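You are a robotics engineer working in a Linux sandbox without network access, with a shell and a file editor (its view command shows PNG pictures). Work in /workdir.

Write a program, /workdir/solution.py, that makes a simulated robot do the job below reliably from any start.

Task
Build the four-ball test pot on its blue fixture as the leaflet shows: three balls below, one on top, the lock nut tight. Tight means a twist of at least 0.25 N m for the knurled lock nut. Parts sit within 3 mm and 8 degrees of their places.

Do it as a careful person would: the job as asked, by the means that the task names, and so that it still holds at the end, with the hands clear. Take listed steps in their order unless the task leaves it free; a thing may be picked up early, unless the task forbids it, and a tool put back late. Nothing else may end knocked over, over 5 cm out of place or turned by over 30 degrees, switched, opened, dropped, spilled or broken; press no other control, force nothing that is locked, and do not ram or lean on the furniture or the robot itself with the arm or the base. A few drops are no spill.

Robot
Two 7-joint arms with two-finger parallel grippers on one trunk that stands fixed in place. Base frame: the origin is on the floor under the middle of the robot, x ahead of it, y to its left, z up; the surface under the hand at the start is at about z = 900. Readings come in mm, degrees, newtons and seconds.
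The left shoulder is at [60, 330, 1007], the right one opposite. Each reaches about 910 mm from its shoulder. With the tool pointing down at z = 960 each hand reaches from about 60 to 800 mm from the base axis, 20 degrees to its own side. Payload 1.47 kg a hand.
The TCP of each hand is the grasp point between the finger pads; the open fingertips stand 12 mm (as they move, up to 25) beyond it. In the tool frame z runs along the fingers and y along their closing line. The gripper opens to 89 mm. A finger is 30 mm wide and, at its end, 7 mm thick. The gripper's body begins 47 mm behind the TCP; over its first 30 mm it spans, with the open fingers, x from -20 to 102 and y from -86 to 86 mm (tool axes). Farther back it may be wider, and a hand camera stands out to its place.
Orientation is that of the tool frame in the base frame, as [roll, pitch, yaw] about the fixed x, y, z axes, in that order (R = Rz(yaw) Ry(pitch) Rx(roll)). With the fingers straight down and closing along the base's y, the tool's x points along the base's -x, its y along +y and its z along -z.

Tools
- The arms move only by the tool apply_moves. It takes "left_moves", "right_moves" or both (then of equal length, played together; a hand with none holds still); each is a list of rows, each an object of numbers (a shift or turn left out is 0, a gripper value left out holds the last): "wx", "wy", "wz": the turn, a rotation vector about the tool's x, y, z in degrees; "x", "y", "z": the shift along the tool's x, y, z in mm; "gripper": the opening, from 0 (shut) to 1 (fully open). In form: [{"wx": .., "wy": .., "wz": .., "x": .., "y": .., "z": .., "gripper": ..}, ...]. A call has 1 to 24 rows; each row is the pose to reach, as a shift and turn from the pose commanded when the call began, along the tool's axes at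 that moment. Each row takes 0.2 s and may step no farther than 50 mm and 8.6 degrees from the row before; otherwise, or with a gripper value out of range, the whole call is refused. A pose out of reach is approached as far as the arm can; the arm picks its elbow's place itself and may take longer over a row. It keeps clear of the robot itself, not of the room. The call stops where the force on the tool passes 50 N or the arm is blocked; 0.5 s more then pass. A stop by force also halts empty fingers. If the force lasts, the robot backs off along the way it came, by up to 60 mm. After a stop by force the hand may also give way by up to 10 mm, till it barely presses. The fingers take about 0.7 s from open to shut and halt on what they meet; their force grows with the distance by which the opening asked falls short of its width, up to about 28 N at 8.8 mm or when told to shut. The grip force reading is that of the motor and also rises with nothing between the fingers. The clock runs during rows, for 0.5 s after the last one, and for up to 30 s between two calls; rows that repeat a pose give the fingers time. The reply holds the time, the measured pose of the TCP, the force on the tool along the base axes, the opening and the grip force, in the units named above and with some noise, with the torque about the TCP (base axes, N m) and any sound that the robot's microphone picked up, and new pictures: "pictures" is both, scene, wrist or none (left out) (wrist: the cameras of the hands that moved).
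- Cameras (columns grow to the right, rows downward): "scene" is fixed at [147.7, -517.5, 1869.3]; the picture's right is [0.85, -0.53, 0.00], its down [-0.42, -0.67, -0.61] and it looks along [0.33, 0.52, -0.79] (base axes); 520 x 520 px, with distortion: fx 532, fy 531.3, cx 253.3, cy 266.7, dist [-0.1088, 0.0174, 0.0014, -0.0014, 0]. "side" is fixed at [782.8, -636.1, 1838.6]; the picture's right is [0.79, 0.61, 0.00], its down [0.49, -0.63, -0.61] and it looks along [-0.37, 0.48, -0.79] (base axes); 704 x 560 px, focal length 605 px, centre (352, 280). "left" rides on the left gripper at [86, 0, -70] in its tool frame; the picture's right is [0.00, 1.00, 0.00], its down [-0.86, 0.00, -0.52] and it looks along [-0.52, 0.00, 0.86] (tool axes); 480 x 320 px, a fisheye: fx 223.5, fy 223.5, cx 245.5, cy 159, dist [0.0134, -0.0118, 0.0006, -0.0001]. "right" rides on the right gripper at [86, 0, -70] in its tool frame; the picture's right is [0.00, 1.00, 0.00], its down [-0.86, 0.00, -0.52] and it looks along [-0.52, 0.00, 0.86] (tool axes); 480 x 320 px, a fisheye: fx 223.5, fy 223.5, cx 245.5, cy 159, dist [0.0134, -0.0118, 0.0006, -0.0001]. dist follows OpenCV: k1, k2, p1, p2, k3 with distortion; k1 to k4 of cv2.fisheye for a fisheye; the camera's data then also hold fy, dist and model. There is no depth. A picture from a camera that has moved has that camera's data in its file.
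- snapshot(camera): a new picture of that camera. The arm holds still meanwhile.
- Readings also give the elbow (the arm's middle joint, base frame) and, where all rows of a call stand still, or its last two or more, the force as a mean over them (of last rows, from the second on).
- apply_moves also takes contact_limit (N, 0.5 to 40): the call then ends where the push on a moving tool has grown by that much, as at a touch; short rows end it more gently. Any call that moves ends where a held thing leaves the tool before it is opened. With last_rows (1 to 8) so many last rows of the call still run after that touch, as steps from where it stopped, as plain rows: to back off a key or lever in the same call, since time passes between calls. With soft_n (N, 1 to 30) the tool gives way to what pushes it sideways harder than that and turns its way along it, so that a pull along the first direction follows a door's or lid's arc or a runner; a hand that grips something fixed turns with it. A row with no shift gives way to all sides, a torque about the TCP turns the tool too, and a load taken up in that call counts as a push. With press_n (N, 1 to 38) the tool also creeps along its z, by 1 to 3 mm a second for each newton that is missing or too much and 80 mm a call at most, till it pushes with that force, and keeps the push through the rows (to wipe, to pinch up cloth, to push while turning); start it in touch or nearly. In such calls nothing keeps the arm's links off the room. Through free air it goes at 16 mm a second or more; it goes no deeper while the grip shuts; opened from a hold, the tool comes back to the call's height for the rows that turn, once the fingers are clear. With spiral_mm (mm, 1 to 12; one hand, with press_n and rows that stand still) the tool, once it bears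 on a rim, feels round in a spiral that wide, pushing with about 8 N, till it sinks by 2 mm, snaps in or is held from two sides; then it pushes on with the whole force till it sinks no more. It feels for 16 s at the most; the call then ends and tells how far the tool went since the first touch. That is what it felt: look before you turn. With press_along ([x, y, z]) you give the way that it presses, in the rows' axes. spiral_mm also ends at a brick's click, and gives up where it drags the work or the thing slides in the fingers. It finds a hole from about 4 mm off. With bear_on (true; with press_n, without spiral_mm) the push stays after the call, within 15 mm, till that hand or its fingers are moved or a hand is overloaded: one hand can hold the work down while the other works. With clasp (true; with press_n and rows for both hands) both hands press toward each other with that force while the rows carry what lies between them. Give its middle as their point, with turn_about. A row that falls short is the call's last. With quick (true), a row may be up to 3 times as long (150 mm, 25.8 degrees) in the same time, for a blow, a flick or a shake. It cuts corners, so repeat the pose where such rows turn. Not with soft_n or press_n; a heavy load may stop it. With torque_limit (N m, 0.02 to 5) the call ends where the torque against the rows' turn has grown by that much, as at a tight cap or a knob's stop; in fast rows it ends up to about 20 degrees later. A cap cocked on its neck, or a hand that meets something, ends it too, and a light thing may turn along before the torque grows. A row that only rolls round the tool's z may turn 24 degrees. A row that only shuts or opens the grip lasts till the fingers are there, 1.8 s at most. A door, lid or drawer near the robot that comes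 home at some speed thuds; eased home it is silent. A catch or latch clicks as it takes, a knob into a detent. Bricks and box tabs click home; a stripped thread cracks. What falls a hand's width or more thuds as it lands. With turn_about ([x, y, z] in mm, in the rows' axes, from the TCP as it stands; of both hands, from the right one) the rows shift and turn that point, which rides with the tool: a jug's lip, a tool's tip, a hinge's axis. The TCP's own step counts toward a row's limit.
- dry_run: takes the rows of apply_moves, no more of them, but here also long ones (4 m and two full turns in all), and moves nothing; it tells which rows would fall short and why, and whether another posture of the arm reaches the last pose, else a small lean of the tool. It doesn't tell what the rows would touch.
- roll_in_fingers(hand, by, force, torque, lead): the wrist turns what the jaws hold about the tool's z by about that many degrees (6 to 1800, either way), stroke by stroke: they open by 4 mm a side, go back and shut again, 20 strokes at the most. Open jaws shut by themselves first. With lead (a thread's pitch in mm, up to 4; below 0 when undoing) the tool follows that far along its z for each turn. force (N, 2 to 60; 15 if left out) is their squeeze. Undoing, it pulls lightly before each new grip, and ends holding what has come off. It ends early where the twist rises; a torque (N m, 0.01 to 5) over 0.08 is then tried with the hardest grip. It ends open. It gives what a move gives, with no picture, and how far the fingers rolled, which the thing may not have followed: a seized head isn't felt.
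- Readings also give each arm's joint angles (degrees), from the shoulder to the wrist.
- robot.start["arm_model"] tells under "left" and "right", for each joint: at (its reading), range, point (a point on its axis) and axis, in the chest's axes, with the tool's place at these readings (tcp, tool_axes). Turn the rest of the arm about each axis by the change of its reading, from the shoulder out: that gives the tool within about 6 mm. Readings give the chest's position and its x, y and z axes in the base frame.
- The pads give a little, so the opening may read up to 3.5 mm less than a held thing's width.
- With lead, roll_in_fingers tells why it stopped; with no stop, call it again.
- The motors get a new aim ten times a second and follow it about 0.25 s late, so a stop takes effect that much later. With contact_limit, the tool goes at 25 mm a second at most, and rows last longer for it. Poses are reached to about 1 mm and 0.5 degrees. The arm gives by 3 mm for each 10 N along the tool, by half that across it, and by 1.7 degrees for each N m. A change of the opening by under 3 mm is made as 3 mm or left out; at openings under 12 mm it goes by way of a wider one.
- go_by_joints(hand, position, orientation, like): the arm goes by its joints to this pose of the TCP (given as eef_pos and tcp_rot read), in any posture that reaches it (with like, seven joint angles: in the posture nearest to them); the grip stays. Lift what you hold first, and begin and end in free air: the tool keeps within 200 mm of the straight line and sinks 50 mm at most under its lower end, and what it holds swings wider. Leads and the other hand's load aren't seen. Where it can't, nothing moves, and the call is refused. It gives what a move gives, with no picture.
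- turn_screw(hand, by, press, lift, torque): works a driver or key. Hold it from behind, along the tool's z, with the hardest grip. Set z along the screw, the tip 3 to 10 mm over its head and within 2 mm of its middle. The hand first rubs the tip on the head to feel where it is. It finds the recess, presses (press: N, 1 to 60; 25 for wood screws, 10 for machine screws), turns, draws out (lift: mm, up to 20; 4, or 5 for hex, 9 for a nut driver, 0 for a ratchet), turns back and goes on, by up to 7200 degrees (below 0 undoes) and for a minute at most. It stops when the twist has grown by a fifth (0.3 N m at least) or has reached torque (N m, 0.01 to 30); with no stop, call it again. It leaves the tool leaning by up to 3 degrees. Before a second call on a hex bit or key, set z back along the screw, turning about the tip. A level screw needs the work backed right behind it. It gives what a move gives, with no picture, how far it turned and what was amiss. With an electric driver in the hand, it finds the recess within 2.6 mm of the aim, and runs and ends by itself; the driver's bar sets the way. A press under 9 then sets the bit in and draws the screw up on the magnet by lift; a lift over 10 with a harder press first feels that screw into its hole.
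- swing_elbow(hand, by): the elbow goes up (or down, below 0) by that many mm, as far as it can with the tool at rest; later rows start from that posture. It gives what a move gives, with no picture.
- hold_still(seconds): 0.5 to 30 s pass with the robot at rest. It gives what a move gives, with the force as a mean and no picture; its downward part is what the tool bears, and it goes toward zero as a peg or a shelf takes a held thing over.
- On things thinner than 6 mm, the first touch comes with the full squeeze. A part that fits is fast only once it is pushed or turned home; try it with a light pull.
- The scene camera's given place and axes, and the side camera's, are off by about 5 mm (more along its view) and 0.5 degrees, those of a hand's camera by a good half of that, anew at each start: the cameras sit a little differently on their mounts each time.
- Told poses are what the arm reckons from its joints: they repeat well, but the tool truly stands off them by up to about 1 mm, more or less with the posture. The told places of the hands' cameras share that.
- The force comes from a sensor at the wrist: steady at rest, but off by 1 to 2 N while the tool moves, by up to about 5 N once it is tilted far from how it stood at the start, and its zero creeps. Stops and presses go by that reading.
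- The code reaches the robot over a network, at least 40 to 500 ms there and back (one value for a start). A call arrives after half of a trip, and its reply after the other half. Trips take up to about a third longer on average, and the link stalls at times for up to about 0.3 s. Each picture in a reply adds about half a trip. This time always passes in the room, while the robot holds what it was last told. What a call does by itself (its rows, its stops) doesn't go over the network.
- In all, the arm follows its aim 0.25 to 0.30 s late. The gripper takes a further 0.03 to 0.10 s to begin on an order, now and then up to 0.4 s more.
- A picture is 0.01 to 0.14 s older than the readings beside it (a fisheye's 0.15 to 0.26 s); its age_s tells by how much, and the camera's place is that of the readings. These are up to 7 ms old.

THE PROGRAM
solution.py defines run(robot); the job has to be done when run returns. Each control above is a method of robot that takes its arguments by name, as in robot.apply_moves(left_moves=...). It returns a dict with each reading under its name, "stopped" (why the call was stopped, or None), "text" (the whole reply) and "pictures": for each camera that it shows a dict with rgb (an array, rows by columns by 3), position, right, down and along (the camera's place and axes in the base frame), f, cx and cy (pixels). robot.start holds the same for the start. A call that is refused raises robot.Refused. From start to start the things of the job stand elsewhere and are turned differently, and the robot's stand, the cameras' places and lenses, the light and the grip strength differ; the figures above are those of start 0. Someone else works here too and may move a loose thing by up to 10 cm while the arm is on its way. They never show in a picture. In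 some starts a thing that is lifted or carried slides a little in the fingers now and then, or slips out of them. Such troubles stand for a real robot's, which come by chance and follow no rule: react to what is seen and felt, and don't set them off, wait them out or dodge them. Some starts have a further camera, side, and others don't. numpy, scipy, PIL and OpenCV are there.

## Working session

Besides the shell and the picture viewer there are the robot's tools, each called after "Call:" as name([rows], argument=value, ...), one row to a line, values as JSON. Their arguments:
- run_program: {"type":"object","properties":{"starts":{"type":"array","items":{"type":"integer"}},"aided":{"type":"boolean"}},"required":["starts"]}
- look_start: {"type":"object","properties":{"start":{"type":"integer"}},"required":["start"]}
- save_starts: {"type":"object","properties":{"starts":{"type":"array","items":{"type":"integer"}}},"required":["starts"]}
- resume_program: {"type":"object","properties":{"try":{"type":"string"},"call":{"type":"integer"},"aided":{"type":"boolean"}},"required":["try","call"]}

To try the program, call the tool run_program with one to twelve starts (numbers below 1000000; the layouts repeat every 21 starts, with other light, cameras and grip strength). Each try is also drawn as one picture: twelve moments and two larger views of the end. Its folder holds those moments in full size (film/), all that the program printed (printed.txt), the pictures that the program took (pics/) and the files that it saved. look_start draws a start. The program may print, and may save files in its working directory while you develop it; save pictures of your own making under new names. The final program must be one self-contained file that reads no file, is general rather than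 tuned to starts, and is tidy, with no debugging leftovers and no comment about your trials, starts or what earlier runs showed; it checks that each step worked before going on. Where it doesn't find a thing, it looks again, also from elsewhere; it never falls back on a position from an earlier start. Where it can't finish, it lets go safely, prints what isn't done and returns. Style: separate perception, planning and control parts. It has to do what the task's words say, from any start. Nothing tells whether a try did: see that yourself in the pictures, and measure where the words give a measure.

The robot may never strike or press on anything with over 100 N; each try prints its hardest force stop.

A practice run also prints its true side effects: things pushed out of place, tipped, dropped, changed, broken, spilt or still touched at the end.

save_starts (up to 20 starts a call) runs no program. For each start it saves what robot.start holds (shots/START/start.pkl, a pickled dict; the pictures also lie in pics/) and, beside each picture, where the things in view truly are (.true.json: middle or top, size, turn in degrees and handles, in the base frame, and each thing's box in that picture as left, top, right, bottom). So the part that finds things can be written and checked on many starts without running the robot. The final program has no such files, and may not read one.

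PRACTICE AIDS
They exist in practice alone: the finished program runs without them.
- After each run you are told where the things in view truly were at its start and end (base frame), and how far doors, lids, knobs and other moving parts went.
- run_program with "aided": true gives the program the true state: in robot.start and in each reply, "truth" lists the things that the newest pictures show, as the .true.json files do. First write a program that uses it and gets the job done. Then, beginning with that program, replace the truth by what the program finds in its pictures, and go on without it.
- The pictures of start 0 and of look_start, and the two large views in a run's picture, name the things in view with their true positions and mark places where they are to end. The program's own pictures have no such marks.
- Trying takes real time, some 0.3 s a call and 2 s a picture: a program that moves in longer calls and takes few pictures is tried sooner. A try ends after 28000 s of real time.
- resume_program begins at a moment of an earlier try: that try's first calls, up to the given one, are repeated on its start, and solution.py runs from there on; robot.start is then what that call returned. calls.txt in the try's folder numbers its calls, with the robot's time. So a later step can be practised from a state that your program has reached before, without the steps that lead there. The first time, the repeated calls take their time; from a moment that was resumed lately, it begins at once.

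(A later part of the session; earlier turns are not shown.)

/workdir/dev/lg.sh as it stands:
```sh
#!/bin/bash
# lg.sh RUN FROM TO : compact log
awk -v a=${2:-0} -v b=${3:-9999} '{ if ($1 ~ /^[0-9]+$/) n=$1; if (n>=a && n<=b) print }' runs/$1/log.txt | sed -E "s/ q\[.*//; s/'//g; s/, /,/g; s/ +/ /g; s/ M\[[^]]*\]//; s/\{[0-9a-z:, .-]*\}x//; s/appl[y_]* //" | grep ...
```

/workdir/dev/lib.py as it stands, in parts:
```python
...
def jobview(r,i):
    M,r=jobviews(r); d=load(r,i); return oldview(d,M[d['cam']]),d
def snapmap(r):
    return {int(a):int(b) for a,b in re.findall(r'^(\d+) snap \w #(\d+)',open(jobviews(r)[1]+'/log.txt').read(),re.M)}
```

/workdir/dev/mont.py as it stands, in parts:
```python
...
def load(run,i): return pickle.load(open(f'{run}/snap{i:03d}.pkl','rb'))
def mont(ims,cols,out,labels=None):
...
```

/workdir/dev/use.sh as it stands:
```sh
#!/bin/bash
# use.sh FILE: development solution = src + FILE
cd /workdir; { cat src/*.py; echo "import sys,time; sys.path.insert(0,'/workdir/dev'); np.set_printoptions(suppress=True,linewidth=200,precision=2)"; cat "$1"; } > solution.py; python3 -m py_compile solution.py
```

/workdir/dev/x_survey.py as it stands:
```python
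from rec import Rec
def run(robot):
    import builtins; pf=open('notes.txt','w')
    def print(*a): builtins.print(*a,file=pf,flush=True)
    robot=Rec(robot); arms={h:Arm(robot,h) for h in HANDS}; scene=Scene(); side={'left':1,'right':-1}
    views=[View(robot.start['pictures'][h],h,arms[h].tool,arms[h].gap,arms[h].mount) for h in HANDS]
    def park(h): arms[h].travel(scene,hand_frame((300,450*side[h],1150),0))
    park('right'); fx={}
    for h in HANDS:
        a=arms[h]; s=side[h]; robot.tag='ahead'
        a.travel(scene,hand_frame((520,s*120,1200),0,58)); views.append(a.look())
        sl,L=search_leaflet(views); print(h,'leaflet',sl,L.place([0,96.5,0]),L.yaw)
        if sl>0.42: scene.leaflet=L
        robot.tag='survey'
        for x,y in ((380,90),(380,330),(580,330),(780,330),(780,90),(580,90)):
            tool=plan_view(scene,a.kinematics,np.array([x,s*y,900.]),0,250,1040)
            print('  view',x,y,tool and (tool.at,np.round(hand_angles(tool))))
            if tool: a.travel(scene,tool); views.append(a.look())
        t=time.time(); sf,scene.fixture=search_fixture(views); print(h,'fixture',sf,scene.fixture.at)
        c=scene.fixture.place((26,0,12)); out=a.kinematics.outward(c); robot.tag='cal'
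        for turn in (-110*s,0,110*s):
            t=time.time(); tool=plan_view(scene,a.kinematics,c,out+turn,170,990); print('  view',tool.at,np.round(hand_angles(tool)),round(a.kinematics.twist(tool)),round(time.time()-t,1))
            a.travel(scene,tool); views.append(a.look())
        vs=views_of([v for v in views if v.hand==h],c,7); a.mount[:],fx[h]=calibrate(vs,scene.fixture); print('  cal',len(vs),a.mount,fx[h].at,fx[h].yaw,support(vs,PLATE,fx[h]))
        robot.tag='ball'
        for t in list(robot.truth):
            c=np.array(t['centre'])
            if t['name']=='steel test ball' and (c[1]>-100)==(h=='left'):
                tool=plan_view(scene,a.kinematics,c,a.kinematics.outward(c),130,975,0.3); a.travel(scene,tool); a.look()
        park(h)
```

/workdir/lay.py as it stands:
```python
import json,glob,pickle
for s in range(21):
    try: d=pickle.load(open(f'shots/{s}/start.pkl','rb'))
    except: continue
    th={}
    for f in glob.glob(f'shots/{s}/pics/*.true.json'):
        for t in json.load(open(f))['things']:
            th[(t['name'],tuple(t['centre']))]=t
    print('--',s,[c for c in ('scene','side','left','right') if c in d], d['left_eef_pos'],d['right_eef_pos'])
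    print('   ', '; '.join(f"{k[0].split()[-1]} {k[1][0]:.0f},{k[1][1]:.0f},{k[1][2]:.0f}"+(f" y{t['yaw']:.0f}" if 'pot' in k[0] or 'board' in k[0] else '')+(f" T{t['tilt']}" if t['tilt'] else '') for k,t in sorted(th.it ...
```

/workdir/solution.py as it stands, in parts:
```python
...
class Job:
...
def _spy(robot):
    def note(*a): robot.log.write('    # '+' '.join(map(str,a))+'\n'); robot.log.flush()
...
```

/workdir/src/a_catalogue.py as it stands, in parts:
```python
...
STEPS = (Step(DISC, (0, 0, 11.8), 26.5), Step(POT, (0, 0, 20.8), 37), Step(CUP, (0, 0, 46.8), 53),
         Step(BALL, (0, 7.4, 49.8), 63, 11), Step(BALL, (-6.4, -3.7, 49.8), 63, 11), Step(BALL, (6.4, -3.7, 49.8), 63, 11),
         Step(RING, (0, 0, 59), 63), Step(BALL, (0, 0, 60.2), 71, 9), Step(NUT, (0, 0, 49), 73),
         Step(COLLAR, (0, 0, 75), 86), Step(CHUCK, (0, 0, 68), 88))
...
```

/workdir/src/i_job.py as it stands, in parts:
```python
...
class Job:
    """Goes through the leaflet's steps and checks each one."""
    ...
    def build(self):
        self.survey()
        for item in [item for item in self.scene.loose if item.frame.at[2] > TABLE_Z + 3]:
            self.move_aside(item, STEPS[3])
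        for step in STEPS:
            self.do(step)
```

```bash
cd /workdir; cat dev/rec.py; cat dev/mont.py; ls runs/011_start2 | head -30; tail -30 runs/011_start2/calls.txt | cut -c1-150; W=200 dev/lg.sh 011_start2 45 200
```

```text
# development recorder: wraps the robot, logs calls and keeps pictures with their readings
import pickle,time
class Rec:
    def __init__(s,robot):
        s._r=robot; s.start=robot.start; s.Refused=robot.Refused; s.n=0; s.calls=0; s.truth=robot.start.get('truth'); s.log=open('log.txt','w'); s.tag=''; s.last=robot.start; s.last_truth=None
        pickle.dump(robot.start,open('start.pkl','wb'))
    def __getattr__(s,name):
        f=getattr(s._r,name)
        def call(**kw):
            try: r=f(**kw)
            except s.Refused as e:
                s.log.write(f'REFUSED {name} {e}\n'); s.log.flush(); raise
            s.calls+=1; raw=r
            if name=='snapshot': r={**s.last,**r}
            else: s.last=r
            h=kw.get('hand') or kw.get('camera') or ('left' if 'left_moves' in kw else 'right')
            if h not in('left','right'): h='left'
            if r.get('truth'): s.truth=r['truth']
            if name=='snapshot': s.last_truth=raw.get('truth')
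            opts={k:v for k,v in kw.items() if k not in('left_moves','right_moves','hand','camera','like','orientation','position')}
            rows=kw.get(h+'_moves'); note=''
            if rows: note=f"{len(rows)}x"+str({k:round(v,2) for k,v in rows[-1].items() if abs(v)>.005 or k=='gripper'})
            if name=='snapshot':
                d=dict(r['pictures'][kw['camera']]); d.update(cam=kw['camera'],tcp=r[h+'_eef_pos'],rot=r[h+'_tcp_rot'],gap=r[h+'_finger_gap'],truth=r.get('truth'),tag=s.tag,joints=r[h+'_joint angles'])
                pickle.dump(d,open(f'snap{s.n:03d}.pkl','wb')); note=f'#{s.n}'; s.n+=1
            extra={k:v for k,v in r.items() if k not in('text','stopped','clock','truth','pictures') and not k.startswith(('left_','right_','chest')) and 'joints allow' not in k}
            if name=='snapshot': s.log.write(f"{s.calls} snap {h[0]} {note}\n"); s.log.flush(); return raw
            s.log.write(f"{s.calls} {r.get('clock')} {name[:5]} {h[0]} {note} {opts or ''} > {r.get(h+'_eef_pos')} {r.get(h+'_tcp_rot')} g{r.get(h+'_finger_gap')} gf{r.get(h+'_grip_force')} F{r.get(h+'_wrist_force')} M{r.get(h+'_moment')} {r.get('stopped') or ''} {extra or ''} q{[round(a) for a in r.get(h+'_joint angles',[])]}\n"); s.log.flush()
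            return raw
        return call
import cv2,numpy as np,pickle,sys
def load(run,i): return pickle.load(open(f'{run}/snap{i:03d}.pkl','rb'))
def mont(ims,cols,out,labels=None):
    ims=[i.copy() for i in ims]
    h=max(i.shape[0] for i in ims); w=max(i.shape[1] for i in ims)
    rows=(len(ims)+cols-1)//cols
    M=np.zeros((rows*h,cols*w,3),np.uint8)
    for k,i in enumerate(ims):
        if i.ndim==2: i=cv2.cvtColor(i,cv2.COLOR_GRAY2BGR)
        if labels: cv2.putText(i,str(labels[k]),(4,16),0,0.5,(255,0,0),1,cv2.LINE_AA)
        M[k//cols*h:k//cols*h+i.shape[0],k%cols*w:k%cols*w+i.shape[1]]=i
    cv2.imwrite(out,M[:,:,::-1])
def z(a,f): return cv2.resize(np.ascontiguousarray(a),None,fx=f,fy=f,interpolation=cv2.INTER_CUBIC)
calls.txt
film
film.png
log.txt
mount_left.pkl
mount_right.pkl
pics
printed.txt
snap000.pkl
snap001.pkl
snap002.pkl
snap003.pkl
snap004.pkl
snap005.pkl
snap006.pkl
snap007.pkl
snap008.pkl
snap009.pkl
snap010.pkl
snap011.pkl
snap012.pkl
snap013.pkl
snap014.pkl
snap015.pkl
snap016.pkl
snap017.pkl
snap018.pkl
snap019.pkl
snap020.pkl
snap021.pkl
73 121.0 s apply_moves
74 122.8 s apply_moves
75 124.4 s apply_moves
76 124.4 s snapshot
77 126.0 s apply_moves
78 128.2 s go_by_joints
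79 130.0 s apply_moves
80 131.0 s apply_moves
81 131.1 s snapshot
82 133.9 s apply_moves
83 135.1 s apply_moves
84 136.1 s apply_moves
85 136.1 s snapshot
86 138.6 s apply_moves
87 141.0 s apply_moves
88 141.9 s apply_moves
89 141.9 s snapshot
90 143.9 s apply_moves
91 160.5 s apply_moves
92 161.5 s apply_moves
93 162.2 s apply_moves
94 162.3 s snapshot
95 168.7 s go_by_joints
96 171.5 s go_by_joints
97 173.5 s apply_moves
98 173.5 s snapshot
99 176.4 s apply_moves
100 177.6 s apply_moves
101 178.5 s apply_moves
102 178.6 s snapshot
45 81.5 l 1x{gripper: 0.76} > [412.1,26.4,954.5] [-179.8,0.0,-40.9] g67.9 gf0.1 F[0.1,0.2,0.1] 
 # relocate thrust disc [412.27 26.14 900. ] -> [412.94 27.28 900. ] yaw 0.0 true-est [ 0.06 -0.28 0. ] tilt 0
47 84.2 l 10x{x: 0.06,y: -1.22,z: 29.88} {contact_limit: 3.0} > [413.5,27.6,924.9] [-179.8,0.0,-40.9] g67.9 gf0.1 F[0.6,0.1,0.0] 
48 85.9 l 1x{gripper: 0.0} > [413.3,27.7,924.6] [-179.8,0.0,-40.9] g49.7 gf22.3 F[0.2,0.6,-0.1] 
49 87.1 l 2x{z: -20.0} > [413.4,27.4,944.8] [-179.8,0.0,-40.9] g49.7 gf21.8 F[0.1,0.5,-1.5] 
 # refit_load thrust disc [ 0. 0. 24.62] -> [-0.21 -0.06 24.13] tilt 0.2 yaw -40.9 true-est [-0.34 -0.65 0.33] tilt 0
51 88.5 l 2x{z: -32.81} > [413.3,27.3,977.4] [-179.8,0.0,-40.9] g49.7 gf22.2 F[0.2,0.2,-1.6] 
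52 91.2 l 7x{x: 204.28,y: -34.25,z: -0.21,wy: 0.08,wz: -3.07} > [590.5,-80.3,977.8] [-179.8,-0.1,-37.7] g49.7 gf22.1 F[0.1,0.4,-1.5] 
53 92.2 l 1x{x: -0.21,y: -0.03,z: 20.19} > [589.2,-80.9,957.2] [179.9,0.0,-37.7] g49.7 gf21.6 F[-0.3,0.3,-1.9] 
 # refit_load thrust disc [-0.21 -0.06 24.13] -> [-2.68 -0.43 27.04] tilt 2.9 yaw -37.7 true-est [ 1.68 -2.04 2.84] tilt 0
55 93.9 l 7x{x: 1.57,y: -0.93,z: 20.78,wy: 2.84} {contact_limit: 3.0} > [590.6,-80.6,950.6] [180.0,-1.2,-37.7] g49.7 gf21.3 F[-0.1,0.9,-0.7] stopped in row 5 (left hand): the force on the tool changed
56 97.1 l 6x{} {press_n: 10,press_along: [-0.02094241988335696,-1.222980050563649e-16,0.9997806834748456],spiral_mm: 3} > [590.5,-80.0,935.9] [179.9,-1.8,-37.8] g49.3 gf20.8 F[-0.3,1.0,0.8] stopped in
57 98.1 l 1x{gripper: 0.69} > [590.5,-80.0,935.8] [179.9,-1.8,-37.8] g60.9 gf0.1 F[0.2,0.2,0.2] 
58 98.9 l 1x{x: 0.63,z: -29.99} > [589.9,-79.7,964.1] [179.9,-1.7,-37.8] g60.9 gf0.1 F[0.2,0.2,-0.5] 
 # stack disc[ 0. -0. 16.]
60 100.2 l 1x{x: 0.45,z: -21.47} > [589.6,-79.5,985.7] [179.9,-1.8,-37.8] g60.9 gf0.0 F[0.2,0.1,-0.4] 
61 103.8 go_by l > [644.0,226.2,985.9] [-180.0,0.1,-154.2] g60.9 gf0.0 F[0.1,0.0,-0.4] 
62 104.8 l 1x{x: -0.38,y: 0.06,z: 20.33} > [644.1,226.1,965.7] [-180.0,0.0,-154.1] g60.9 gf0.1 F[0.1,0.3,-0.1] 
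63 105.8 l 1x{gripper: 0.81} > [644.1,226.1,965.7] [-180.0,0.0,-154.1] g71.8 gf0.0 F[0.1,0.2,0.0] 
 # relocate ball pot [644.32 226.42 900. ] -> [643.59 226. 900. ] yaw -174.0 true-est [-0.27 0.4 0. ] tilt 0 yaw -174.0
65 109.1 l 13x{x: 0.5,y: 0.13,z: 37.73} {contact_limit: 3.0} > [644.0,226.8,928.3] [-180.0,0.0,-154.1] g71.8 gf0.1 F[0.1,0.0,0.1] 
66 110.8 l 1x{gripper: 0.0} > [644.2,226.4,928.6] [-179.9,0.1,-154.1] g53.9 gf21.7 F[1.2,0.0,-0.1] 
67 111.8 l 2x{z: -20.0} > [643.8,226.4,948.2] [-179.9,0.0,-154.1] g53.9 gf21.9 F[0.5,-0.1,-4.9] 
 # refit_load ball pot [ 0. 0. 27.97] -> [-0.06 -0.47 28.88] tilt 2.4 yaw -173.1 true-est [0.24 0.44 0.68] tilt 0 yaw -174.0
69 113.6 l 2x{z: -44.63} > [643.9,226.8,992.2] [-180.0,0.0,-154.1] g53.9 gf22.1 F[0.4,0.0,-6.0] 
70 116.5 l 11x{x: 193.92,y: -231.89,z: -0.63,wx: -1.7,wy: -1.93,wz: -82.71} > [570.8,-67.2,992.4] [179.9,2.4,-71.4] g53.9 gf21.9 F[0.0,0.3,-5.8] 
71 117.8 l 2x{x: 20.41,y: -13.86,z: 18.74} > [591.1,-80.9,973.6] [179.9,2.3,-71.5] g53.9 gf21.8 F[0.5,0.2,-5.6] 
 # refit_load ball pot [-0.06 -0.47 28.88] -> [ 0.78 -0.25 28. ] tilt 0.4 yaw -91.0 true-est [-0.61 0.01 -1.59] tilt 2 yaw -91.0
73 121.0 l 10x{x: 0.16,y: 0.75,z: 27.32,wx: -0.02,wy: 0.47,wz: -0.5} {contact_limit: 3.0} > [590.5,-80.9,949.8] [179.9,1.8,-70.8] g53.9 gf21.7 F[0.7,0.0,-5.3] stopped in row 10 (left hand): the force 
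74 122.8 l 1x{gripper: 0.74} > [589.7,-80.6,949.1] [179.9,1.8,-70.8] g65.5 gf0.0 F[0.5,0.1,0.1] 
75 124.4 l 1x{x: -1.24,z: -37.58} > [590.3,-80.2,985.7] [179.9,1.8,-70.8] g65.5 gf0.0 F[0.2,0.4,-0.2] 
 # stack disc[ 0. -0. 16.] pot[ 0. -32. 37.]
77 126.0 l 1x{x: -20.76,y: 13.09,z: -19.33} > [571.4,-66.0,1006.5] [180.0,1.7,-70.9] g65.5 gf0.2 F[-0.2,0.1,0.8] 
78 128.2 go_by l > [673.3,39.9,1006.1] [-179.9,-4.8,-25.6] g65.5 gf0.0 F[0.3,0.1,0.1] 
79 130.0 l 2x{x: 21.79,y: -0.09,z: 45.7} > [696.3,28.6,962.5] [-179.9,-4.8,-25.6] g65.5 gf0.0 F[0.4,0.0,0.1] 
80 131.0 l 1x{gripper: 0.61} > [695.9,29.5,962.5] [-179.9,-4.8,-25.6] g53.5 gf0.0 F[0.1,0.2,0.0] 
 # relocate ball cup [690.37 31.93 900. ] -> [689.73 32.78 900. ] yaw 0.0 true-est [ 0.27 -0.78 0. ] tilt 0
82 133.9 l 11x{x: -2.74,y: -0.33,z: 29.9} {contact_limit: 3.0} > [696.6,29.6,933.2] [-179.9,-4.9,-25.6] g53.5 gf0.1 F[0.2,-0.1,0.1] 
83 135.1 l 1x{gripper: 0.0} > [696.3,29.6,932.3] [-180.0,-4.8,-25.3] g35.7 gf21.9 F[0.2,-0.2,0.2] 
84 136.1 l 2x{x: 1.74,z: -19.92} > [696.7,29.7,951.7] [-180.0,-4.8,-25.3] g35.7 gf22.3 F[-0.1,0.1,-0.7] 
 # refit_load ball cup [-9.66 0. 31.75] -> [-12.65 -0.05 33.38] tilt 3.1 yaw -25.3 true-est [ 2.15 -1.94 1.62] tilt 0
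86 138.6 l 3x{x: -32.21,y: 0.04,z: -66.14} > [662.7,45.0,1014.4] [-179.9,-4.8,-25.3] g35.7 gf22.2 F[0.1,0.1,-0.3] 
87 141.0 l 5x{x: -4.26,y: 145.73,z: -0.75,wx: -1.39,wy: 2.86,wz: 12.33} > [595.9,-84.3,1015.9] [-180.0,-7.7,-37.6] g35.7 gf21.7 F[0.4,-0.1,-0.4] 
88 141.9 l 1x{x: -2.03,y: 0.1,z: 21.04} > [596.6,-84.0,994.0] [-180.0,-7.7,-37.6] g35.7 gf22.3 F[0.5,0.1,-1.1] 
 # refit_load ball cup [-12.65 -0.05 33.38] -> [-12.65 -0.3 33.45] tilt 0.1 yaw -37.6 true-est [ 1.6 -2.16 1.85] tilt 3
90 143.9 l 5x{x: -1.38,y: 1.02,z: 14.84,wy: -0.28} {contact_limit: 3.0} > [597.1,-85.4,984.8] [-180.0,-7.7,-37.6] g35.7 gf22.0 F[0.5,0.0,-0.7] stopped in row 5 (left hand): the force on the tool chang
91 160.5 l 6x{} {press_n: 10,press_along: [-0.1321792409693399,0.0,0.9912258311085165],spiral_mm: 3} > [595.0,-83.8,978.8] [-179.9,-8.2,-38.9] g35.3 gf22.4 F[1.0,0.1,0.6] stopped in row 6 (left hand):
92 161.5 l 1x{gripper: 0.53} > [594.9,-83.8,978.6] [-179.9,-8.2,-38.9] g46.9 gf0.0 F[0.1,0.4,0.2] 
93 162.2 l 1x{x: 4.28,y: -0.05,z: -29.69,wx: -0.1,wz: -0.01} > [594.2,-83.8,1006.4] [-179.9,-8.0,-38.9] g46.9 gf0.0 F[0.9,0.1,-0.8] 
 # stack disc[ 0. 1. 16.] pot[ -1. -31. 37.] cup[-1. 1. 53.]
95 168.7 go_by l > [299.6,450.4,1150.1] [-179.9,0.1,0.1] g46.9 gf0.0 F[0.5,0.1,0.0] 
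96 171.5 go_by r > [468.6,-27.0,957.4] [180.0,0.0,36.4] g88.9 gf0.0 F[0.2,0.0,-0.2] 
97 173.5 r 1x{gripper: 0.34} > [468.4,-26.1,957.7] [180.0,0.0,36.4] g30.8 gf0.0 F[0.3,0.3,0.0] 
 # relocate test ball [468.5 -26. 900. ] -> [468.9 -28.4 900. ] yaw 0.0 true-est [ 0.1 0.4 -0.5] tilt 0
99 176.4 r 11x{x: -0.97,y: 2.14,z: 30.26} {contact_limit: 3.0} > [469.1,-28.8,927.1] [180.0,0.0,36.4] g30.8 gf0.1 F[0.5,0.8,-0.3] 
100 177.6 r 1x{gripper: 0.0} > [469.1,-28.8,927.1] [180.0,0.0,36.4] g12.9 gf21.7 F[0.4,0.6,0.0] 
101 178.5 r 2x{z: -20.0} > [469.1,-28.5,947.0] [180.0,0.0,36.4] g12.9 gf22.0 F[0.4,0.3,-0.4] 
 # relocate test ball [469.1 -28.5 919.56] -> None
 # refit_load test ball [ 0. 0. 27.44] -> None
 # TROUBLE the test ball does not sit well in the fingers
```

```bash
cd /workdir; cat > dev/state.py <<'EOF'
# saving / restoring the job's state for resume_program (development only)
import pickle,numpy as np
def dump(job,G,name):
    fr=lambda f: None if f is None else (f.at,f.axes)
    it=lambda i:(i.kind.name,fr(i.frame))
    s=job.scene
    pickle.dump(dict(mounts={h:a.mount for h,a in job.arms.items()},axes={h:a.axes for h,a in job.arms.items()},
        loads={h:a.load and (a.load.kind.name,fr(a.load.hold)) for h,a in job.arms.items()},
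        fixtures={h:fr(f) for h,f in job.fixtures.items()},parked=job.parked,fixture=fr(s.fixture),leaflet=fr(s.leaflet),board=fr(s.board),
        loose=[it(i) for i in s.loose],built=[it(i) for i in s.built]),open(name,'wb'))
def restore(job,G,name):
    d=pickle.load(open(name,'rb')); F=G['Frame']; K={k.name:k for k in G['TURNED_PARTS']+(G['BALL'],)}
    fr=lambda f: None if f is None else F(*f)
    it=lambda i:G['Item'](K[i[0]],fr(i[1]))
    for h,a in job.arms.items():
        a.mount[:]=d['mounts'][h]; a.axes=d['axes'][h]
        if d['loads'][h]: a.load=G['Load'](K[d['loads'][h][0]],fr(d['loads'][h][1]))
    job.fixtures={h:fr(f) for h,f in d['fixtures'].items()}; job.parked=d['parked']
    s=job.scene; s.fixture,s.leaflet,s.board=fr(d['fixture']),fr(d['leaflet']),fr(d['board'])
    s.loose=[it(i) for i in d['loose']]; s.built=[it(i) for i in d['built']]
EOF
python3 - <<'EOF'
s=open('/workdir/dev/x_job.py').read()
head=s[:s.index('def run(robot):')]
open('/workdir/dev/spy.py','w').write(head)
EOF
cat > dev/x_job.py <<'EOF'
exec(open('/workdir/dev/spy.py').read())
import state
def run(robot):
    robot=Rec(robot); note=_spy(robot)
    globals()['refit_load']=lambda view,load: load
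    job=robot.job=Job(robot)
    do=Job.do
    def do2(s,step):
        i=[k for k,t in enumerate(STEPS) if t is step][0]
        state.dump(s,globals(),f'state{i}.pkl'); note('STEP',i,step.kind.name,'after call',robot.calls); return do(s,step)
    Job.do=do2
    try: job.build()
    except Trouble as t: print('trouble',t)
    except SystemExit: print('exit')
    state.dump(job,globals(),'state_end.pkl')
EOF
dev/use.sh dev/x_job.py; python3 lay.py 2>/dev/null | head -50
```

```text
-- 0 [] [358.6, 157.4, 1168.9] [280.4, -524.5, 1247.6]
    board 490,-150,908 y-90; chuck 548,-223,923; cup 500,159,906; ring 662,-93,905; disc 427,156,904; collar 821,-130,906; nut 444,19,918; pot 562,274,916 y142; ball 442,166,915; ball 456,-235,906; ball 545,-282,906; ball 603,-230,906
-- 1 [] [335.1, 203.3, 1222.6] [367.9, -133.0, 1217.8]
    board 490,-200,908 y-90; chuck 670,-163,923; cup 413,313,906; ring 750,39,905; disc 654,196,904; collar 430,-19,906; nut 662,114,918; pot 537,213,916 y-159; ball 399,-249,906; ball 448,52,906; ball 459,-92,906; ball 630,-102,906
-- 2 [] [320.0, 23.2, 1224.9] [341.6, -312.5, 1177.4]
    board 490,-300,908 y-90; chuck 590,-269,923; cup 690,32,906; ring 709,-52,905; disc 413,27,904; collar 386,-153,906; nut 529,-449,918; pot 611,223,916 y-174; ball 469,-28,906; ball 668,-432,906; ball 681,-215,906; ball 721,-427,906
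-- 3 [] [320.2, 4.9, 1186.4] [435.0, -460.1, 1175.8]
    board 490,-300,908 y-90; chuck 515,-456,923; cup 528,52,906; ring 474,-128,905; disc 667,-5,904; collar 699,-87,906; nut 394,-216,918; pot 589,203,916 y-105; ball 574,-121,918; ball 579,-343,906; ball 673,-342,906; ball 762,-305,906
-- 4 [] [385.1, 72.1, 1175.5] [315.2, -232.5, 1241.8]
    board 590,-300,908 y-90; chuck 426,-246,923; cup 581,21,906; ring 798,-178,905; disc 496,-51,904; collar 687,-353,906; nut 496,-177,918; pot 725,135,916 y34; ball 554,-422,906; ball 620,-398,906
-- 5 [] [366.9, 137.5, 1255.2] [355.1, -166.0, 1217.2]
    board 540,-250,908 y-90; chuck 695,-181,923; cup 544,124,906; ring 643,-314,905; disc 529,210,904; collar 866,-266,906; nut 476,-104,918; pot 710,63,916 y-10; ball 454,-260,906; ball 530,-43,906; ball 650,-51,918; ball 725,-367,906
-- 6 [] [336.1, 201.1, 1217.1] [353.6, -168.1, 1193.4]
    board 527,-116,908 y-76; chuck 595,159,923; cup 475,189,906; ring 635,-110,905; disc 421,-9,904; collar 754,-181,906; nut 703,48,918; pot 552,271,916 y-162; ball 489,-84,906; ball 556,-284,906; ball 588,-262,906; ball 638,-130,917
-- 7 [] [373.0, 119.5, 1232.9] [349.4, -176.3, 1165.9]
    board 490,-150,908 y-90; chuck 644,-161,923; cup 332,49,906; ring 472,13,905; disc 686,245,904; collar 818,-187,906; nut 673,129,918; pot 452,327,916 y-130; ball 392,-52,906; ball 563,129,906; ball 584,-65,906; ball 611,-250,906
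-- 8 [] [351.6, 172.2, 1231.7] [369.9, -130.0, 1222.9]
    board 490,-100,908 y-90; chuck 393,-73,923; cup 682,176,906; ring 621,-219,905; disc 264,190,904; collar 786,-85,906; nut 652,-102,918; pot 571,442,916 y135; ball 523,-8,906; ball 528,178,906; ball 573,-1,906; ball 724,43,906
-- 9 [] [334.4, 203.1, 1248.2] [385.2, -66.8, 1208.0]
    board 490,-50,908 y-90; chuck 500,135,923; cup 482,247,906; ring 561,-119,905; disc 689,257,904; collar 776,-149,906; nut 613,-231,918; pot 662,396,916 y-14; ball 393,144,906; ball 472,186,906; ball 542,247,906; ball 780,-19,906
-- 10 [] [369.0, 131.5, 1173.1] [338.1, -196.5, 1242.1]
    board 490,-200,908 y-90; chuck 747,-184,923; cup 693,-5,906; ring 668,164,905; disc 541,118,904; collar 388,62,906; nut 667,-149,918; pot 593,280,916 y121; ball 521,142,906; ball 601,-101,906; ball 660,-355,906; ball 676,-293,906
-- 11 [] [342.5, 189.9, 1217.9] [305.8, -95.9, 1253.0]
    board 490,-50,908 y-90; chuck 491,85,923; cup 629,268,906; ring 434,246,905; disc 665,4,904; collar 766,0,906; nut 846,-17,918; pot 619,484,916 y40; ball 476,-183,906; ball 547,237,906; ball 560,-30,906; ball 671,-134,906
-- 12 [] [334.4, 202.5, 1247.0] [372.8, -118.7, 1227.8]
    board 490,-100,908 y-90; chuck 703,76,923; cup 646,356,906; ring 553,-243,905; disc 494,33,904; collar 582,-63,906; nut 728,-80,918; pot 547,265,916 y48; ball 396,87,906; ball 430,-141,906; ball 554,-167,906; ball 614,-216,906
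-- 13 [] [388.2, 50.7, 1197.2] [303.6, -246.5, 1247.6]
    board 540,-250,908 y-90; chuck 599,-434,923; cup 489,-45,906; ring 700,-307,905; disc 510,86,904; collar 826,-217,906; nut 407,-101,918; pot 671,151,916 y58; ball 460,-329,906; ball 652,-383,906; ball 710,-132,906; ball 756,-278,906
-- 14 [] [312.2, 74.2, 1249.4] [343.9, -187.9, 1245.7]
    board 540,-250,908 y-90; chuck 661,-289,923; cup 409,-1,906; ring 477,-181,905; disc 560,235,904; collar 728,-90,906; nut 499,-47,918; pot 641,131,916 y139; ball 506,-383,906; ball 634,-219,906; ball 680,-174,906; ball 809,-239,906
-- 15 [] [369.7, 127.9, 1247.5] [305.2, -99.1, 1254.9]
    board 490,-150,908 y-90; chuck 649,-112,923; cup 572,183,906; ring 319,-50,905; disc 488,253,904; collar 820,-158,906; nut 694,107,918; pot 681,252,916 y108; ball 404,135,906; ball 647,-211,906; ball 678,-243,906; ball 686,-143,906
-- 16 [] [320.3, 6.1, 1243.6] [381.5, -432.6, 1213.0]
    board 490,-300,908 y-90; chuck 382,-261,923; cup 426,219,906; ring 561,-316,905; disc 681,-205,904; collar 649,-372,906; nut 754,-422,918; pot 466,-26,916 y52; ball 427,-397,906; ball 440,-156,906; ball 457,-408,906; ball 581,-191,906
-- 17 [] [316.1, 52.3, 1237.5] [317.1, -230.2, 1249.2]
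    board 385,-195,908 y-52; chuck 663,-163,923; cup 475,-39,906; ring 411,-381,905; disc 583,-229,904; collar 619,-327,906; nut 756,-401,918; pot 686,-32,916 y118; ball 398,-64,906; ball 422,-94,906; ball 450,-227,906; ball 707,-154,906
-- 18 [] [376.6, 105.9, 1165.3] [320.9, -224.7, 1208.5]
    board 540,-250,908 y-90; chuck 591,-404,923; cup 514,-9,906; ring 450,-201,905; disc 706,68,904; collar 519,-89,906; nut 402,-93,918; pot 646,203,916 y51; ball 638,-202,906; ball 652,59,906; ball 826,-191,906
-- 19 [] [363.6, 145.5, 1191.6] [350.3, -173.2, 1193.2]
    board 540,-250,908 y-90; chuck 629,142,923; cup 512,281,906; ring 471,-110,905; disc 541,172,904; collar 701,-208,906; nut 414,-224,918; pot 732,54,916 y-105; ball 551,-156,906; ball 585,-281,906; ball 599,88,906; ball 645,-302,906
-- 20 [] [364.4, 142.4, 1179.7] [357.8, -598.0, 1179.2]
    board 540,-150,908 y-90; chuck 696,96,923; cup 614,156,906; ring 698,-145,905; disc 540,34,904; collar 755,-267,906; nut 522,-287,918; pot 540,270,916 y175; ball 456,72,906; ball 496,-66,906; ball 639,-43,906; ball 766,-138,906
```

Call:
run_program(starts=[2,1,10,12], aided=true)

```text
start 2: the program ran to its end; ended at 188 s after 128 calls; force stops 0; side effects: none; picture: runs/012_start2/film.png
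truly, at the start (base frame, mm): bronze thrust disc middle [413.0, 27.0, 904.0], turned -79.0 degrees; steel ball pot middle [611.0, 223.0, 916.0], turned -174.0 degrees; black ball cup middle [690.0, 32.0, 906.0], turned 4.0 degrees; steel test ball middle [721.0, -427.0, 906.0], turned 125.0 degrees; steel test ball middle [668.0, -432.0, 906.0], turned -177.0 degrees; steel test ball middle [469.0, -28.0, 906.0], turned 39.0 degrees; steel test ball middle [681.0, -215.0, 906.0], turned 89.0 degrees; brass clamp ring middle [709.0, -52.0, 905.0], turned 90.0 degrees; black ball chuck middle [590.0, -269.0, 923.0], turned 139.0 degrees; green splash collar middle [386.0, -153.0, 906.0], turned -2.0 degrees; knurled lock nut middle [529.0, -449.0, 918.0], turned -131.0 degrees; ball board middle [490.0, -300.0, 908.0], turned -90.0 degrees
truly, at the end (base frame, mm): bronze thrust disc middle [590.0, -80.0, 916.0], turned -76.0 degrees; steel ball pot middle [590.0, -113.0, 937.0], turned -90.0 degrees; black ball cup middle [590.0, -80.0, 953.0], turned -8.0 degrees; steel test ball middle [721.0, -427.0, 906.0], turned 125.0 degrees; steel test ball middle [584.0, -76.0, 957.0], turned -142.0 degrees; steel test ball middle [596.0, -82.0, 957.0], turned 28.0 degrees; steel test ball middle [681.0, -215.0, 906.0], turned 89.0 degrees; brass clamp ring middle [709.0, -52.0, 905.0], turned 90.0 degrees; black ball chuck middle [590.0, -269.0, 923.0], turned 139.0 degrees; green splash collar middle [386.0, -153.0, 906.0], turned -2.0 degrees; knurled lock nut middle [529.0, -449.0, 918.0], turned -131.0 degrees; ball board middle [490.0, -300.0, 908.0], turned -90.0 degrees; leaflet middle [865.0, -57.0, 1033.0], turned -96.0 degrees; pressure gauge middle [495.0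, 480.0, 930.0], turned -90.0 degrees; peg board middle [495.0, 550.0, 911.0], turned -90.0 degrees; steel vessel head middle [610.0, 540.0, 925.0], turned -96.0 degrees
trouble the test ball is not where it was

start 1: the program ran to its end; ended at 205 s after 129 calls; force stops 0; side effects: none; picture: runs/012_start1/film.png
truly, at the start (base frame, mm): bronze thrust disc middle [654.0, 196.0, 904.0], turned 26.0 degrees; steel ball pot middle [537.0, 213.0, 916.0], turned -159.0 degrees; black ball cup middle [413.0, 313.0, 906.0], turned 10.0 degrees; steel test ball middle [399.0, -249.0, 906.0], turned -157.0 degrees; steel test ball middle [459.0, -92.0, 906.0], turned -23.0 degrees; steel test ball middle [448.0, 52.0, 906.0], turned -140.0 degrees; steel test ball middle [630.0, -102.0, 906.0], turned 94.0 degrees; brass clamp ring middle [750.0, 39.0, 905.0], turned 173.0 degrees; black ball chuck middle [670.0, -163.0, 923.0], turned -86.0 degrees; green splash collar middle [430.0, -19.0, 906.0], turned 160.0 degrees; knurled lock nut middle [662.0, 114.0, 918.0], turned 3.0 degrees; ball board middle [490.0, -200.0, 908.0], turned -90.0 degrees
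truly, at the end (base frame, mm): bronze thrust disc middle [591.0, 20.0, 916.0], turned 24.0 degrees; steel ball pot middle [590.0, -12.0, 937.0], turned -90.0 degrees; black ball cup middle [590.0, 20.0, 953.0], turned -18.0 degrees; steel test ball middle [597.0, 18.0, 957.0], turned -137.0 degrees; steel test ball middle [586.0, 25.0, 957.0], turned -20.0 degrees; steel test ball middle [448.0, 52.0, 906.0], turned -140.0 degrees; steel test ball middle [630.0, -102.0, 906.0], turned 94.0 degrees; brass clamp ring middle [750.0, 39.0, 905.0], turned 173.0 degrees; black ball chuck middle [670.0, -163.0, 923.0], turned -86.0 degrees; green splash collar middle [430.0, -19.0, 906.0], turned 160.0 degrees; knurled lock nut middle [662.0, 114.0, 918.0], turned 3.0 degrees; ball board middle [490.0, -200.0, 908.0], turned -90.0 degrees
trouble the test ball is not where it was

start 10: the program ran to its end; ended at 115 s after 63 calls; force stops 0; side effects: none; picture: runs/012_start10/film.png
truly, at the start (base frame, mm): bronze thrust disc middle [541.0, 118.0, 904.0], turned -33.0 degrees; steel ball pot middle [593.0, 280.0, 916.0], turned 121.0 degrees; black ball cup middle [693.0, -5.0, 906.0], turned -169.0 degrees; steel test ball middle [601.0, -101.0, 906.0], turned -21.0 degrees; steel test ball middle [521.0, 142.0, 906.0], turned -28.0 degrees; steel test ball middle [660.0, -355.0, 906.0], turned 53.0 degrees; steel test ball middle [676.0, -293.0, 906.0], turned 137.0 degrees; brass clamp ring middle [668.0, 164.0, 905.0], turned -101.0 degrees; black ball chuck middle [747.0, -184.0, 923.0], turned 75.0 degrees; green splash collar middle [388.0, 62.0, 906.0], turned 41.0 degrees; knurled lock nut middle [667.0, -149.0, 918.0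], turned -5.0 degrees; ball board middle [490.0, -200.0, 908.0], turned -90.0 degrees
truly, at the end (base frame, mm): bronze thrust disc middle [590.0, 20.0, 916.0], turned -40.0 degrees; steel ball pot middle [562.0, 212.0, 916.0], turned 109.0 degrees; black ball cup middle [693.0, -5.0, 906.0], turned -169.0 degrees; steel test ball middle [601.0, -101.0, 906.0], turned -21.0 degrees; steel test ball middle [520.0, 143.0, 906.0], turned -29.0 degrees; steel test ball middle [660.0, -355.0, 906.0], turned 53.0 degrees; steel test ball middle [676.0, -293.0, 906.0], turned 137.0 degrees; brass clamp ring middle [668.0, 164.0, 905.0], turned -101.0 degrees; black ball chuck middle [747.0, -184.0, 923.0], turned 75.0 degrees; green splash collar middle [388.0, 62.0, 906.0], turned 41.0 degrees; knurled lock nut middle [667.0, -149.0, 918.0], turned -5.0 degrees; pressure gauge middle [495.0, 580.0, 930.0], turned -90.0 degrees; leaflet middle [909.0, 28.0, 1033.0], turned -89.0 degrees; steel vessel head middle [610.0, 640.0, 925.0], turned -96.0 degrees; ball board middle [490.0, -200.0, 908.0], turned -90.0 degrees; peg board middle [495.0, 650.0, 911.0], turned -90.0 degrees
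trouble the ball pot is not where it was

start 12: the program ran to its end; ended at 127 s after 68 calls; force stops 0; side effects: none; picture: runs/012_start12/film.png
truly, at the start (base frame, mm): bronze thrust disc middle [494.0, 33.0, 904.0], turned 160.0 degrees; steel ball pot middle [547.0, 265.0, 916.0], turned 48.0 degrees; black ball cup middle [646.0, 356.0, 906.0], turned 1.0 degrees; steel test ball middle [430.0, -141.0, 906.0], turned -174.0 degrees; steel test ball middle [396.0, 87.0, 906.0], turned 163.0 degrees; steel test ball middle [554.0, -167.0, 906.0], turned 175.0 degrees; steel test ball middle [614.0, -216.0, 906.0], turned 162.0 degrees; brass clamp ring middle [553.0, -243.0, 905.0], turned 49.0 degrees; black ball chuck middle [703.0, 76.0, 923.0], turned 129.0 degrees; green splash collar middle [582.0, -63.0, 906.0], turned -25.0 degrees; knurled lock nut middle [728.0, -80.0, 918.0], turned -164.0 degrees; ball board middle [490.0, -100.0, 908.0], turned -90.0 degrees
truly, at the end (base frame, mm): bronze thrust disc middle [590.0, 120.0, 916.0], turned 173.0 degrees; steel ball pot middle [609.0, 215.0, 919.0], turned 3.0 degrees; black ball cup middle [646.0, 356.0, 906.0], turned 1.0 degrees; steel test ball middle [430.0, -141.0, 906.0], turned -174.0 degrees; steel test ball middle [396.0, 87.0, 906.0], turned 163.0 degrees; steel test ball middle [554.0, -167.0, 906.0], turned 175.0 degrees; steel test ball middle [614.0, -216.0, 906.0], turned 162.0 degrees; brass clamp ring middle [553.0, -243.0, 905.0], turned 49.0 degrees; black ball chuck middle [703.0, 76.0, 923.0], turned 129.0 degrees; green splash collar middle [582.0, -63.0, 906.0], turned -25.0 degrees; knurled lock nut middle [728.0, -80.0, 918.0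], turned -164.0 degrees; leaflet middle [858.0, 235.0, 1033.0], turned -85.0 degrees; ball board middle [490.0, -100.0, 908.0], turned -90.0 degrees; pressure gauge middle [495.0, 680.0, 930.0], turned -90.0 degrees
trouble the hand was stopped on its way
```

```bash
cd /workdir; W=190 dev/lg.sh 012_start2 94 200; echo; W=190 dev/lg.sh 012_start12 55 200; echo; W=150 dev/lg.sh 012_start1 122 200
```

```text
94 148.3 go_by r > [469.4,-26.9,958.4] [-179.9,0.1,36.5] g88.9 gf0.0 F[0.0,0.1,0.2] 
95 150.3 r 1x{gripper: 0.34} > [468.3,-26.0,957.0] [-179.9,0.1,36.5] g30.8 gf0.0 F[0.0,0.3,-0.2] 
 # relocate test ball [468.5 -26. 900. ] -> [469.7 -27.2 900. ] yaw 0.0 true-est [-0.7 -0.8 -0.5] tilt 0
97 153.0 r 10x{x: 0.41,y: 1.8,z: 29.56} {contact_limit: 3.0} > [469.7,-27.8,927.9] [-179.9,0.1,36.5] g30.8 gf0.0 F[0.0,0.8,0.0] 
98 154.0 r 1x{gripper: 0.0} > [469.5,-26.7,927.8] [-179.9,0.1,36.5] g12.9 gf21.9 F[0.2,0.9,0.1] 
99 155.0 r 2x{z: -20.0} > [469.4,-27.1,948.1] [-179.9,0.2,36.5] g12.9 gf21.9 F[0.3,0.5,-0.3] 
101 156.4 r 3x{z: -69.37} > [469.8,-27.5,1017.4] [-179.9,0.1,36.5] g12.9 gf21.6 F[0.5,0.0,-0.5] 
102 158.0 r 5x{x: 70.65,y: 118.4,z: -0.07,wz: 11.72} > [597.6,-79.8,1017.2] [180.0,0.2,24.8] g12.9 gf21.2 F[0.2,0.7,-0.1] 
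103 158.9 r 1x{x: -0.59,y: 0.26,z: 19.73} > [596.5,-80.1,997.0] [179.9,0.2,24.9] g12.9 gf21.5 F[0.5,0.6,-0.2] 
105 160.2 r 3x{x: 0.54,y: 0.45,z: 8.73} {contact_limit: 3.0} > [597.6,-80.6,988.8] [180.0,0.2,24.9] g12.9 gf22.4 F[0.3,0.3,0.0] 
106 161.2 r 1x{gripper: 0.23} > [597.5,-80.6,988.9] [180.0,0.2,24.9] g21.3 gf0.1 F[0.3,0.3,0.2] 
107 162.1 r 1x{z: -30.0} > [597.2,-80.7,1019.2] [180.0,0.2,24.8] g21.3 gf0.1 F[0.4,0.2,-0.1] 
 # stack disc[ 0. 0. 16.] pot[ 0. -33. 37.] cup[ 0. 0. 53.] ball[ 6. -2. 57.]T1
 # STEP 4 test ball after call 108
109 165.6 go_by r > [645.6,-429.9,956.9] [-179.9,-0.2,-9.8] g21.3 gf0.0 F[0.3,0.3,0.3] 
110 166.4 r 1x{x: 24.0,y: -1.4,z: -0.54} > [669.6,-431.4,957.6] [-180.0,0.0,-9.6] g21.3 gf0.1 F[0.5,0.7,-0.7] 
111 167.4 r 1x{gripper: 0.34} > [669.7,-431.4,957.2] [-180.0,0.1,-9.6] g30.4 gf0.0 F[0.2,0.5,-0.2] 
 # relocate test ball [ 669.5 -432.5 900. ] -> [ 671.1 -431.3 900. ] yaw 0.0 true-est [-3.1 -0.7 -0.5] tilt 0
113 170.1 r 10x{x: 1.36,y: -0.33,z: 29.76} {contact_limit: 3.0} > [671.4,-430.5,927.9] [-180.0,0.1,-9.6] g30.4 gf0.1 F[0.0,0.5,-0.4] 
114 171.1 r 1x{gripper: 0.0} > [671.4,-430.5,928.0] [-180.0,0.1,-9.6] g12.9 gf22.6 F[0.3,0.6,-0.4] 
115 172.1 r 2x{z: -20.0} > [670.6,-430.9,948.4] [-180.0,0.1,-9.6] g12.9 gf21.8 F[0.4,0.1,-0.3] 
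117 173.8 r 3x{z: -69.07} > [671.2,-431.0,1017.5] [-180.0,0.0,-9.6] g12.9 gf22.1 F[0.3,0.5,-0.1] 
118 177.0 r 13x{x: -143.11,y: -338.09,z: 0.03,wz: -35.51} > [586.6,-74.4,1018.1] [179.9,0.0,25.7] g12.9 gf22.0 F[0.8,-0.2,-0.6] 
119 177.9 r 1x{x: -0.24,y: -0.7,z: 20.63} > [585.3,-73.5,996.0] [-180.0,0.1,25.7] g12.9 gf21.6 F[0.2,0.3,-0.1] 
121 179.2 r 3x{x: 0.54,y: 0.68,z: 7.73} {contact_limit: 3.0} > [587.1,-74.2,989.3] [-180.0,0.0,25.7] g12.9 gf21.7 F[0.5,0.6,-0.4] 
122 180.2 r 1x{gripper: 0.23} > [587.1,-74.1,989.4] [-180.0,0.0,25.7] g21.3 gf0.0 F[0.6,0.5,-0.4] 
123 181.0 r 1x{z: -30.0} > [585.7,-73.9,1018.7] [-180.0,0.0,25.7] g21.3 gf0.1 F[0.2,-0.1,0.1] 
 # stack disc[ 0. 0. 16.] pot[ 0. -33. 37.] cup[ 0. 0. 53.] ball[-6. 4. 57.]T3 ball[ 6. -2. 57.]T1
 # STEP 5 test ball after call 124
125 184.7 go_by r > [681.1,-214.0,1018.2] [179.9,-0.1,10.7] g21.3 gf0.1 F[0.5,0.9,-0.2] 
126 186.4 r 2x{x: 0.21,y: 1.06,z: 60.76} > [681.5,-216.0,957.9] [179.9,-0.1,10.7] g21.3 gf0.0 F[0.1,1.0,0.1] 
127 187.4 r 1x{gripper: 0.34} > [681.9,-215.9,958.1] [179.9,-0.1,10.7] g30.4 gf0.1 F[0.5,0.7,-0.2] 
 # relocate test ball [ 681.5 -215. 900. ] -> None
 # TROUBLE the test ball is not where it was

55 109.1 l 9x{x: -0.87,y: 0.39,z: 24.77} {contact_limit: 3.0} > [590.2,119.7,936.3] [179.9,0.1,-21.6] g49.6 gf19.7 F[-0.4,0.1,0.2] stopped in row 9 (left hand): the force on the tool changed
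56 110.2 l 1x{gripper: 0.69} > [590.2,119.7,936.3] [179.9,0.1,-21.6] g61.2 gf0.0 F[0.0,0.0,0.2] 
57 111.4 l 1x{z: -30.0} > [589.8,119.8,967.2] [179.9,0.1,-21.6] g61.2 gf0.1 F[-0.2,-0.1,0.4] 
 # stack disc[-0. 1. 16.]
 # STEP 1 ball pot after call 58
59 113.4 l 1x{z: -20.0} > [589.6,119.9,986.1] [179.9,0.1,-21.6] g61.2 gf0.0 F[0.0,-0.2,0.0] 
60 115.5 go_by l > [524.6,240.4,987.1] [179.9,0.1,47.6] g61.2 gf0.0 F[-0.1,-0.1,-0.2] 
61 116.4 l 1x{x: -0.31,y: 0.27,z: 21.53} > [524.6,239.7,965.1] [-180.0,0.1,47.4] g61.2 gf0.0 F[0.1,-0.1,0.2] 
62 117.5 l 1x{gripper: 0.81} > [524.5,240.0,966.1] [179.9,0.1,47.4] g72.1 gf0.0 F[0.1,0.0,0.0] 
 # relocate ball pot [524.59 239.99 900. ] -> [525.4 238.38 900. ] yaw 49.0 true-est [-0.15 2.47 0. ] tilt 0 yaw 48.0
64 121.3 l 13x{x: -0.59,y: 1.76,z: 38.13,wz: -1.5} {contact_limit: 3.0} > [525.3,238.4,926.8] [180.0,0.2,49.0] g72.1 gf0.1 F[0.2,0.0,0.4] 
65 123.4 l 1x{gripper: 0.0} > [525.3,238.5,927.3] [179.9,0.2,48.9] g54.1 gf19.9 F[1.2,-0.1,0.3] 
66 124.5 l 2x{z: -20.0} > [525.5,238.1,946.9] [179.9,0.2,48.9] g54.1 gf19.9 F[0.1,-0.1,-5.1] 
68 126.8 l 2x{z: -45.08} > [525.4,238.3,992.9] [180.0,0.2,48.9] g0.0 gf13.1 F[0.0,-0.1,0.1] stopped in row 2 (left hand): the held thing left the tool; the commanded pose is now the measured
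 # TROUBLE the hand was stopped on its way

122 192.6 r 4x{x: 0.08,y: 0.07,z: 9.11} {contact_limit: 3.0} > [586.7,25.6,988.9] [-180.0,-0.1,34.0] g12.9 gf28.3 F[0.2,-0.3,-0.6] 
123 193.7 r 1x{gripper: 0.23} > [586.8,25.5,989.0] [-180.0,-0.1,34.0] g21.1 gf0.0 F[0.4,-0.3,-0.5] 
124 195.4 r 1x{z: -30.0} > [586.6,25.2,1018.2] [-180.0,-0.1,34.0] g21.1 gf0.0 F[0.4,0.2,-0.6] 
 # stack disc[ 0. -0. 16.] pot[ -1. -32. 37.] cup[-1. -0. 53.] ball[ 6. -2. 57.]T1 ball[-5. 5. 57.]T2
 # STEP 5 test ball after call 125
126 200.1 go_by r > [300.4,-450.3,1150.0] [-179.9,-0.1,0.2] g21.1 gf0.1 F[0.3,0.0,-0.7] 
127 203.1 go_by l > [448.2,54.0,957.3] [179.8,-0.1,-35.4] g47.6 gf0.0 F[0.7,-0.5,0.1] 
128 205.0 l 1x{gripper: 0.34} > [447.5,53.0,957.6] [179.8,-0.1,-35.4] g30.9 gf0.1 F[0.5,-0.4,-0.3] 
 # relocate test ball [447.5 53.5 900. ] -> None
 # TROUBLE the test ball is not where it was
```

```bash
cd /workdir; cat > dev/t_b.py <<'EOF'
from lib import *
ims=[];lab=[]
for r in ('012_start2','012_start1'):
    sm=snapmap(r); log=open(f'runs/{r}/log.txt').read().split('\n')
    for k,l in enumerate(log):
        if 'relocate test ball' in l:
            n=int(log[k-1].split('#')[-1]); v,d=jobview(r,n)
            ims.append(zoom(d['rgb'][100:240,175:315],2.5)); lab.append(f'{r} {n}')
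mont(ims,3,'v/b.png',lab)
EOF
python3 dev/t_b.py
```

```text
(no output)
```

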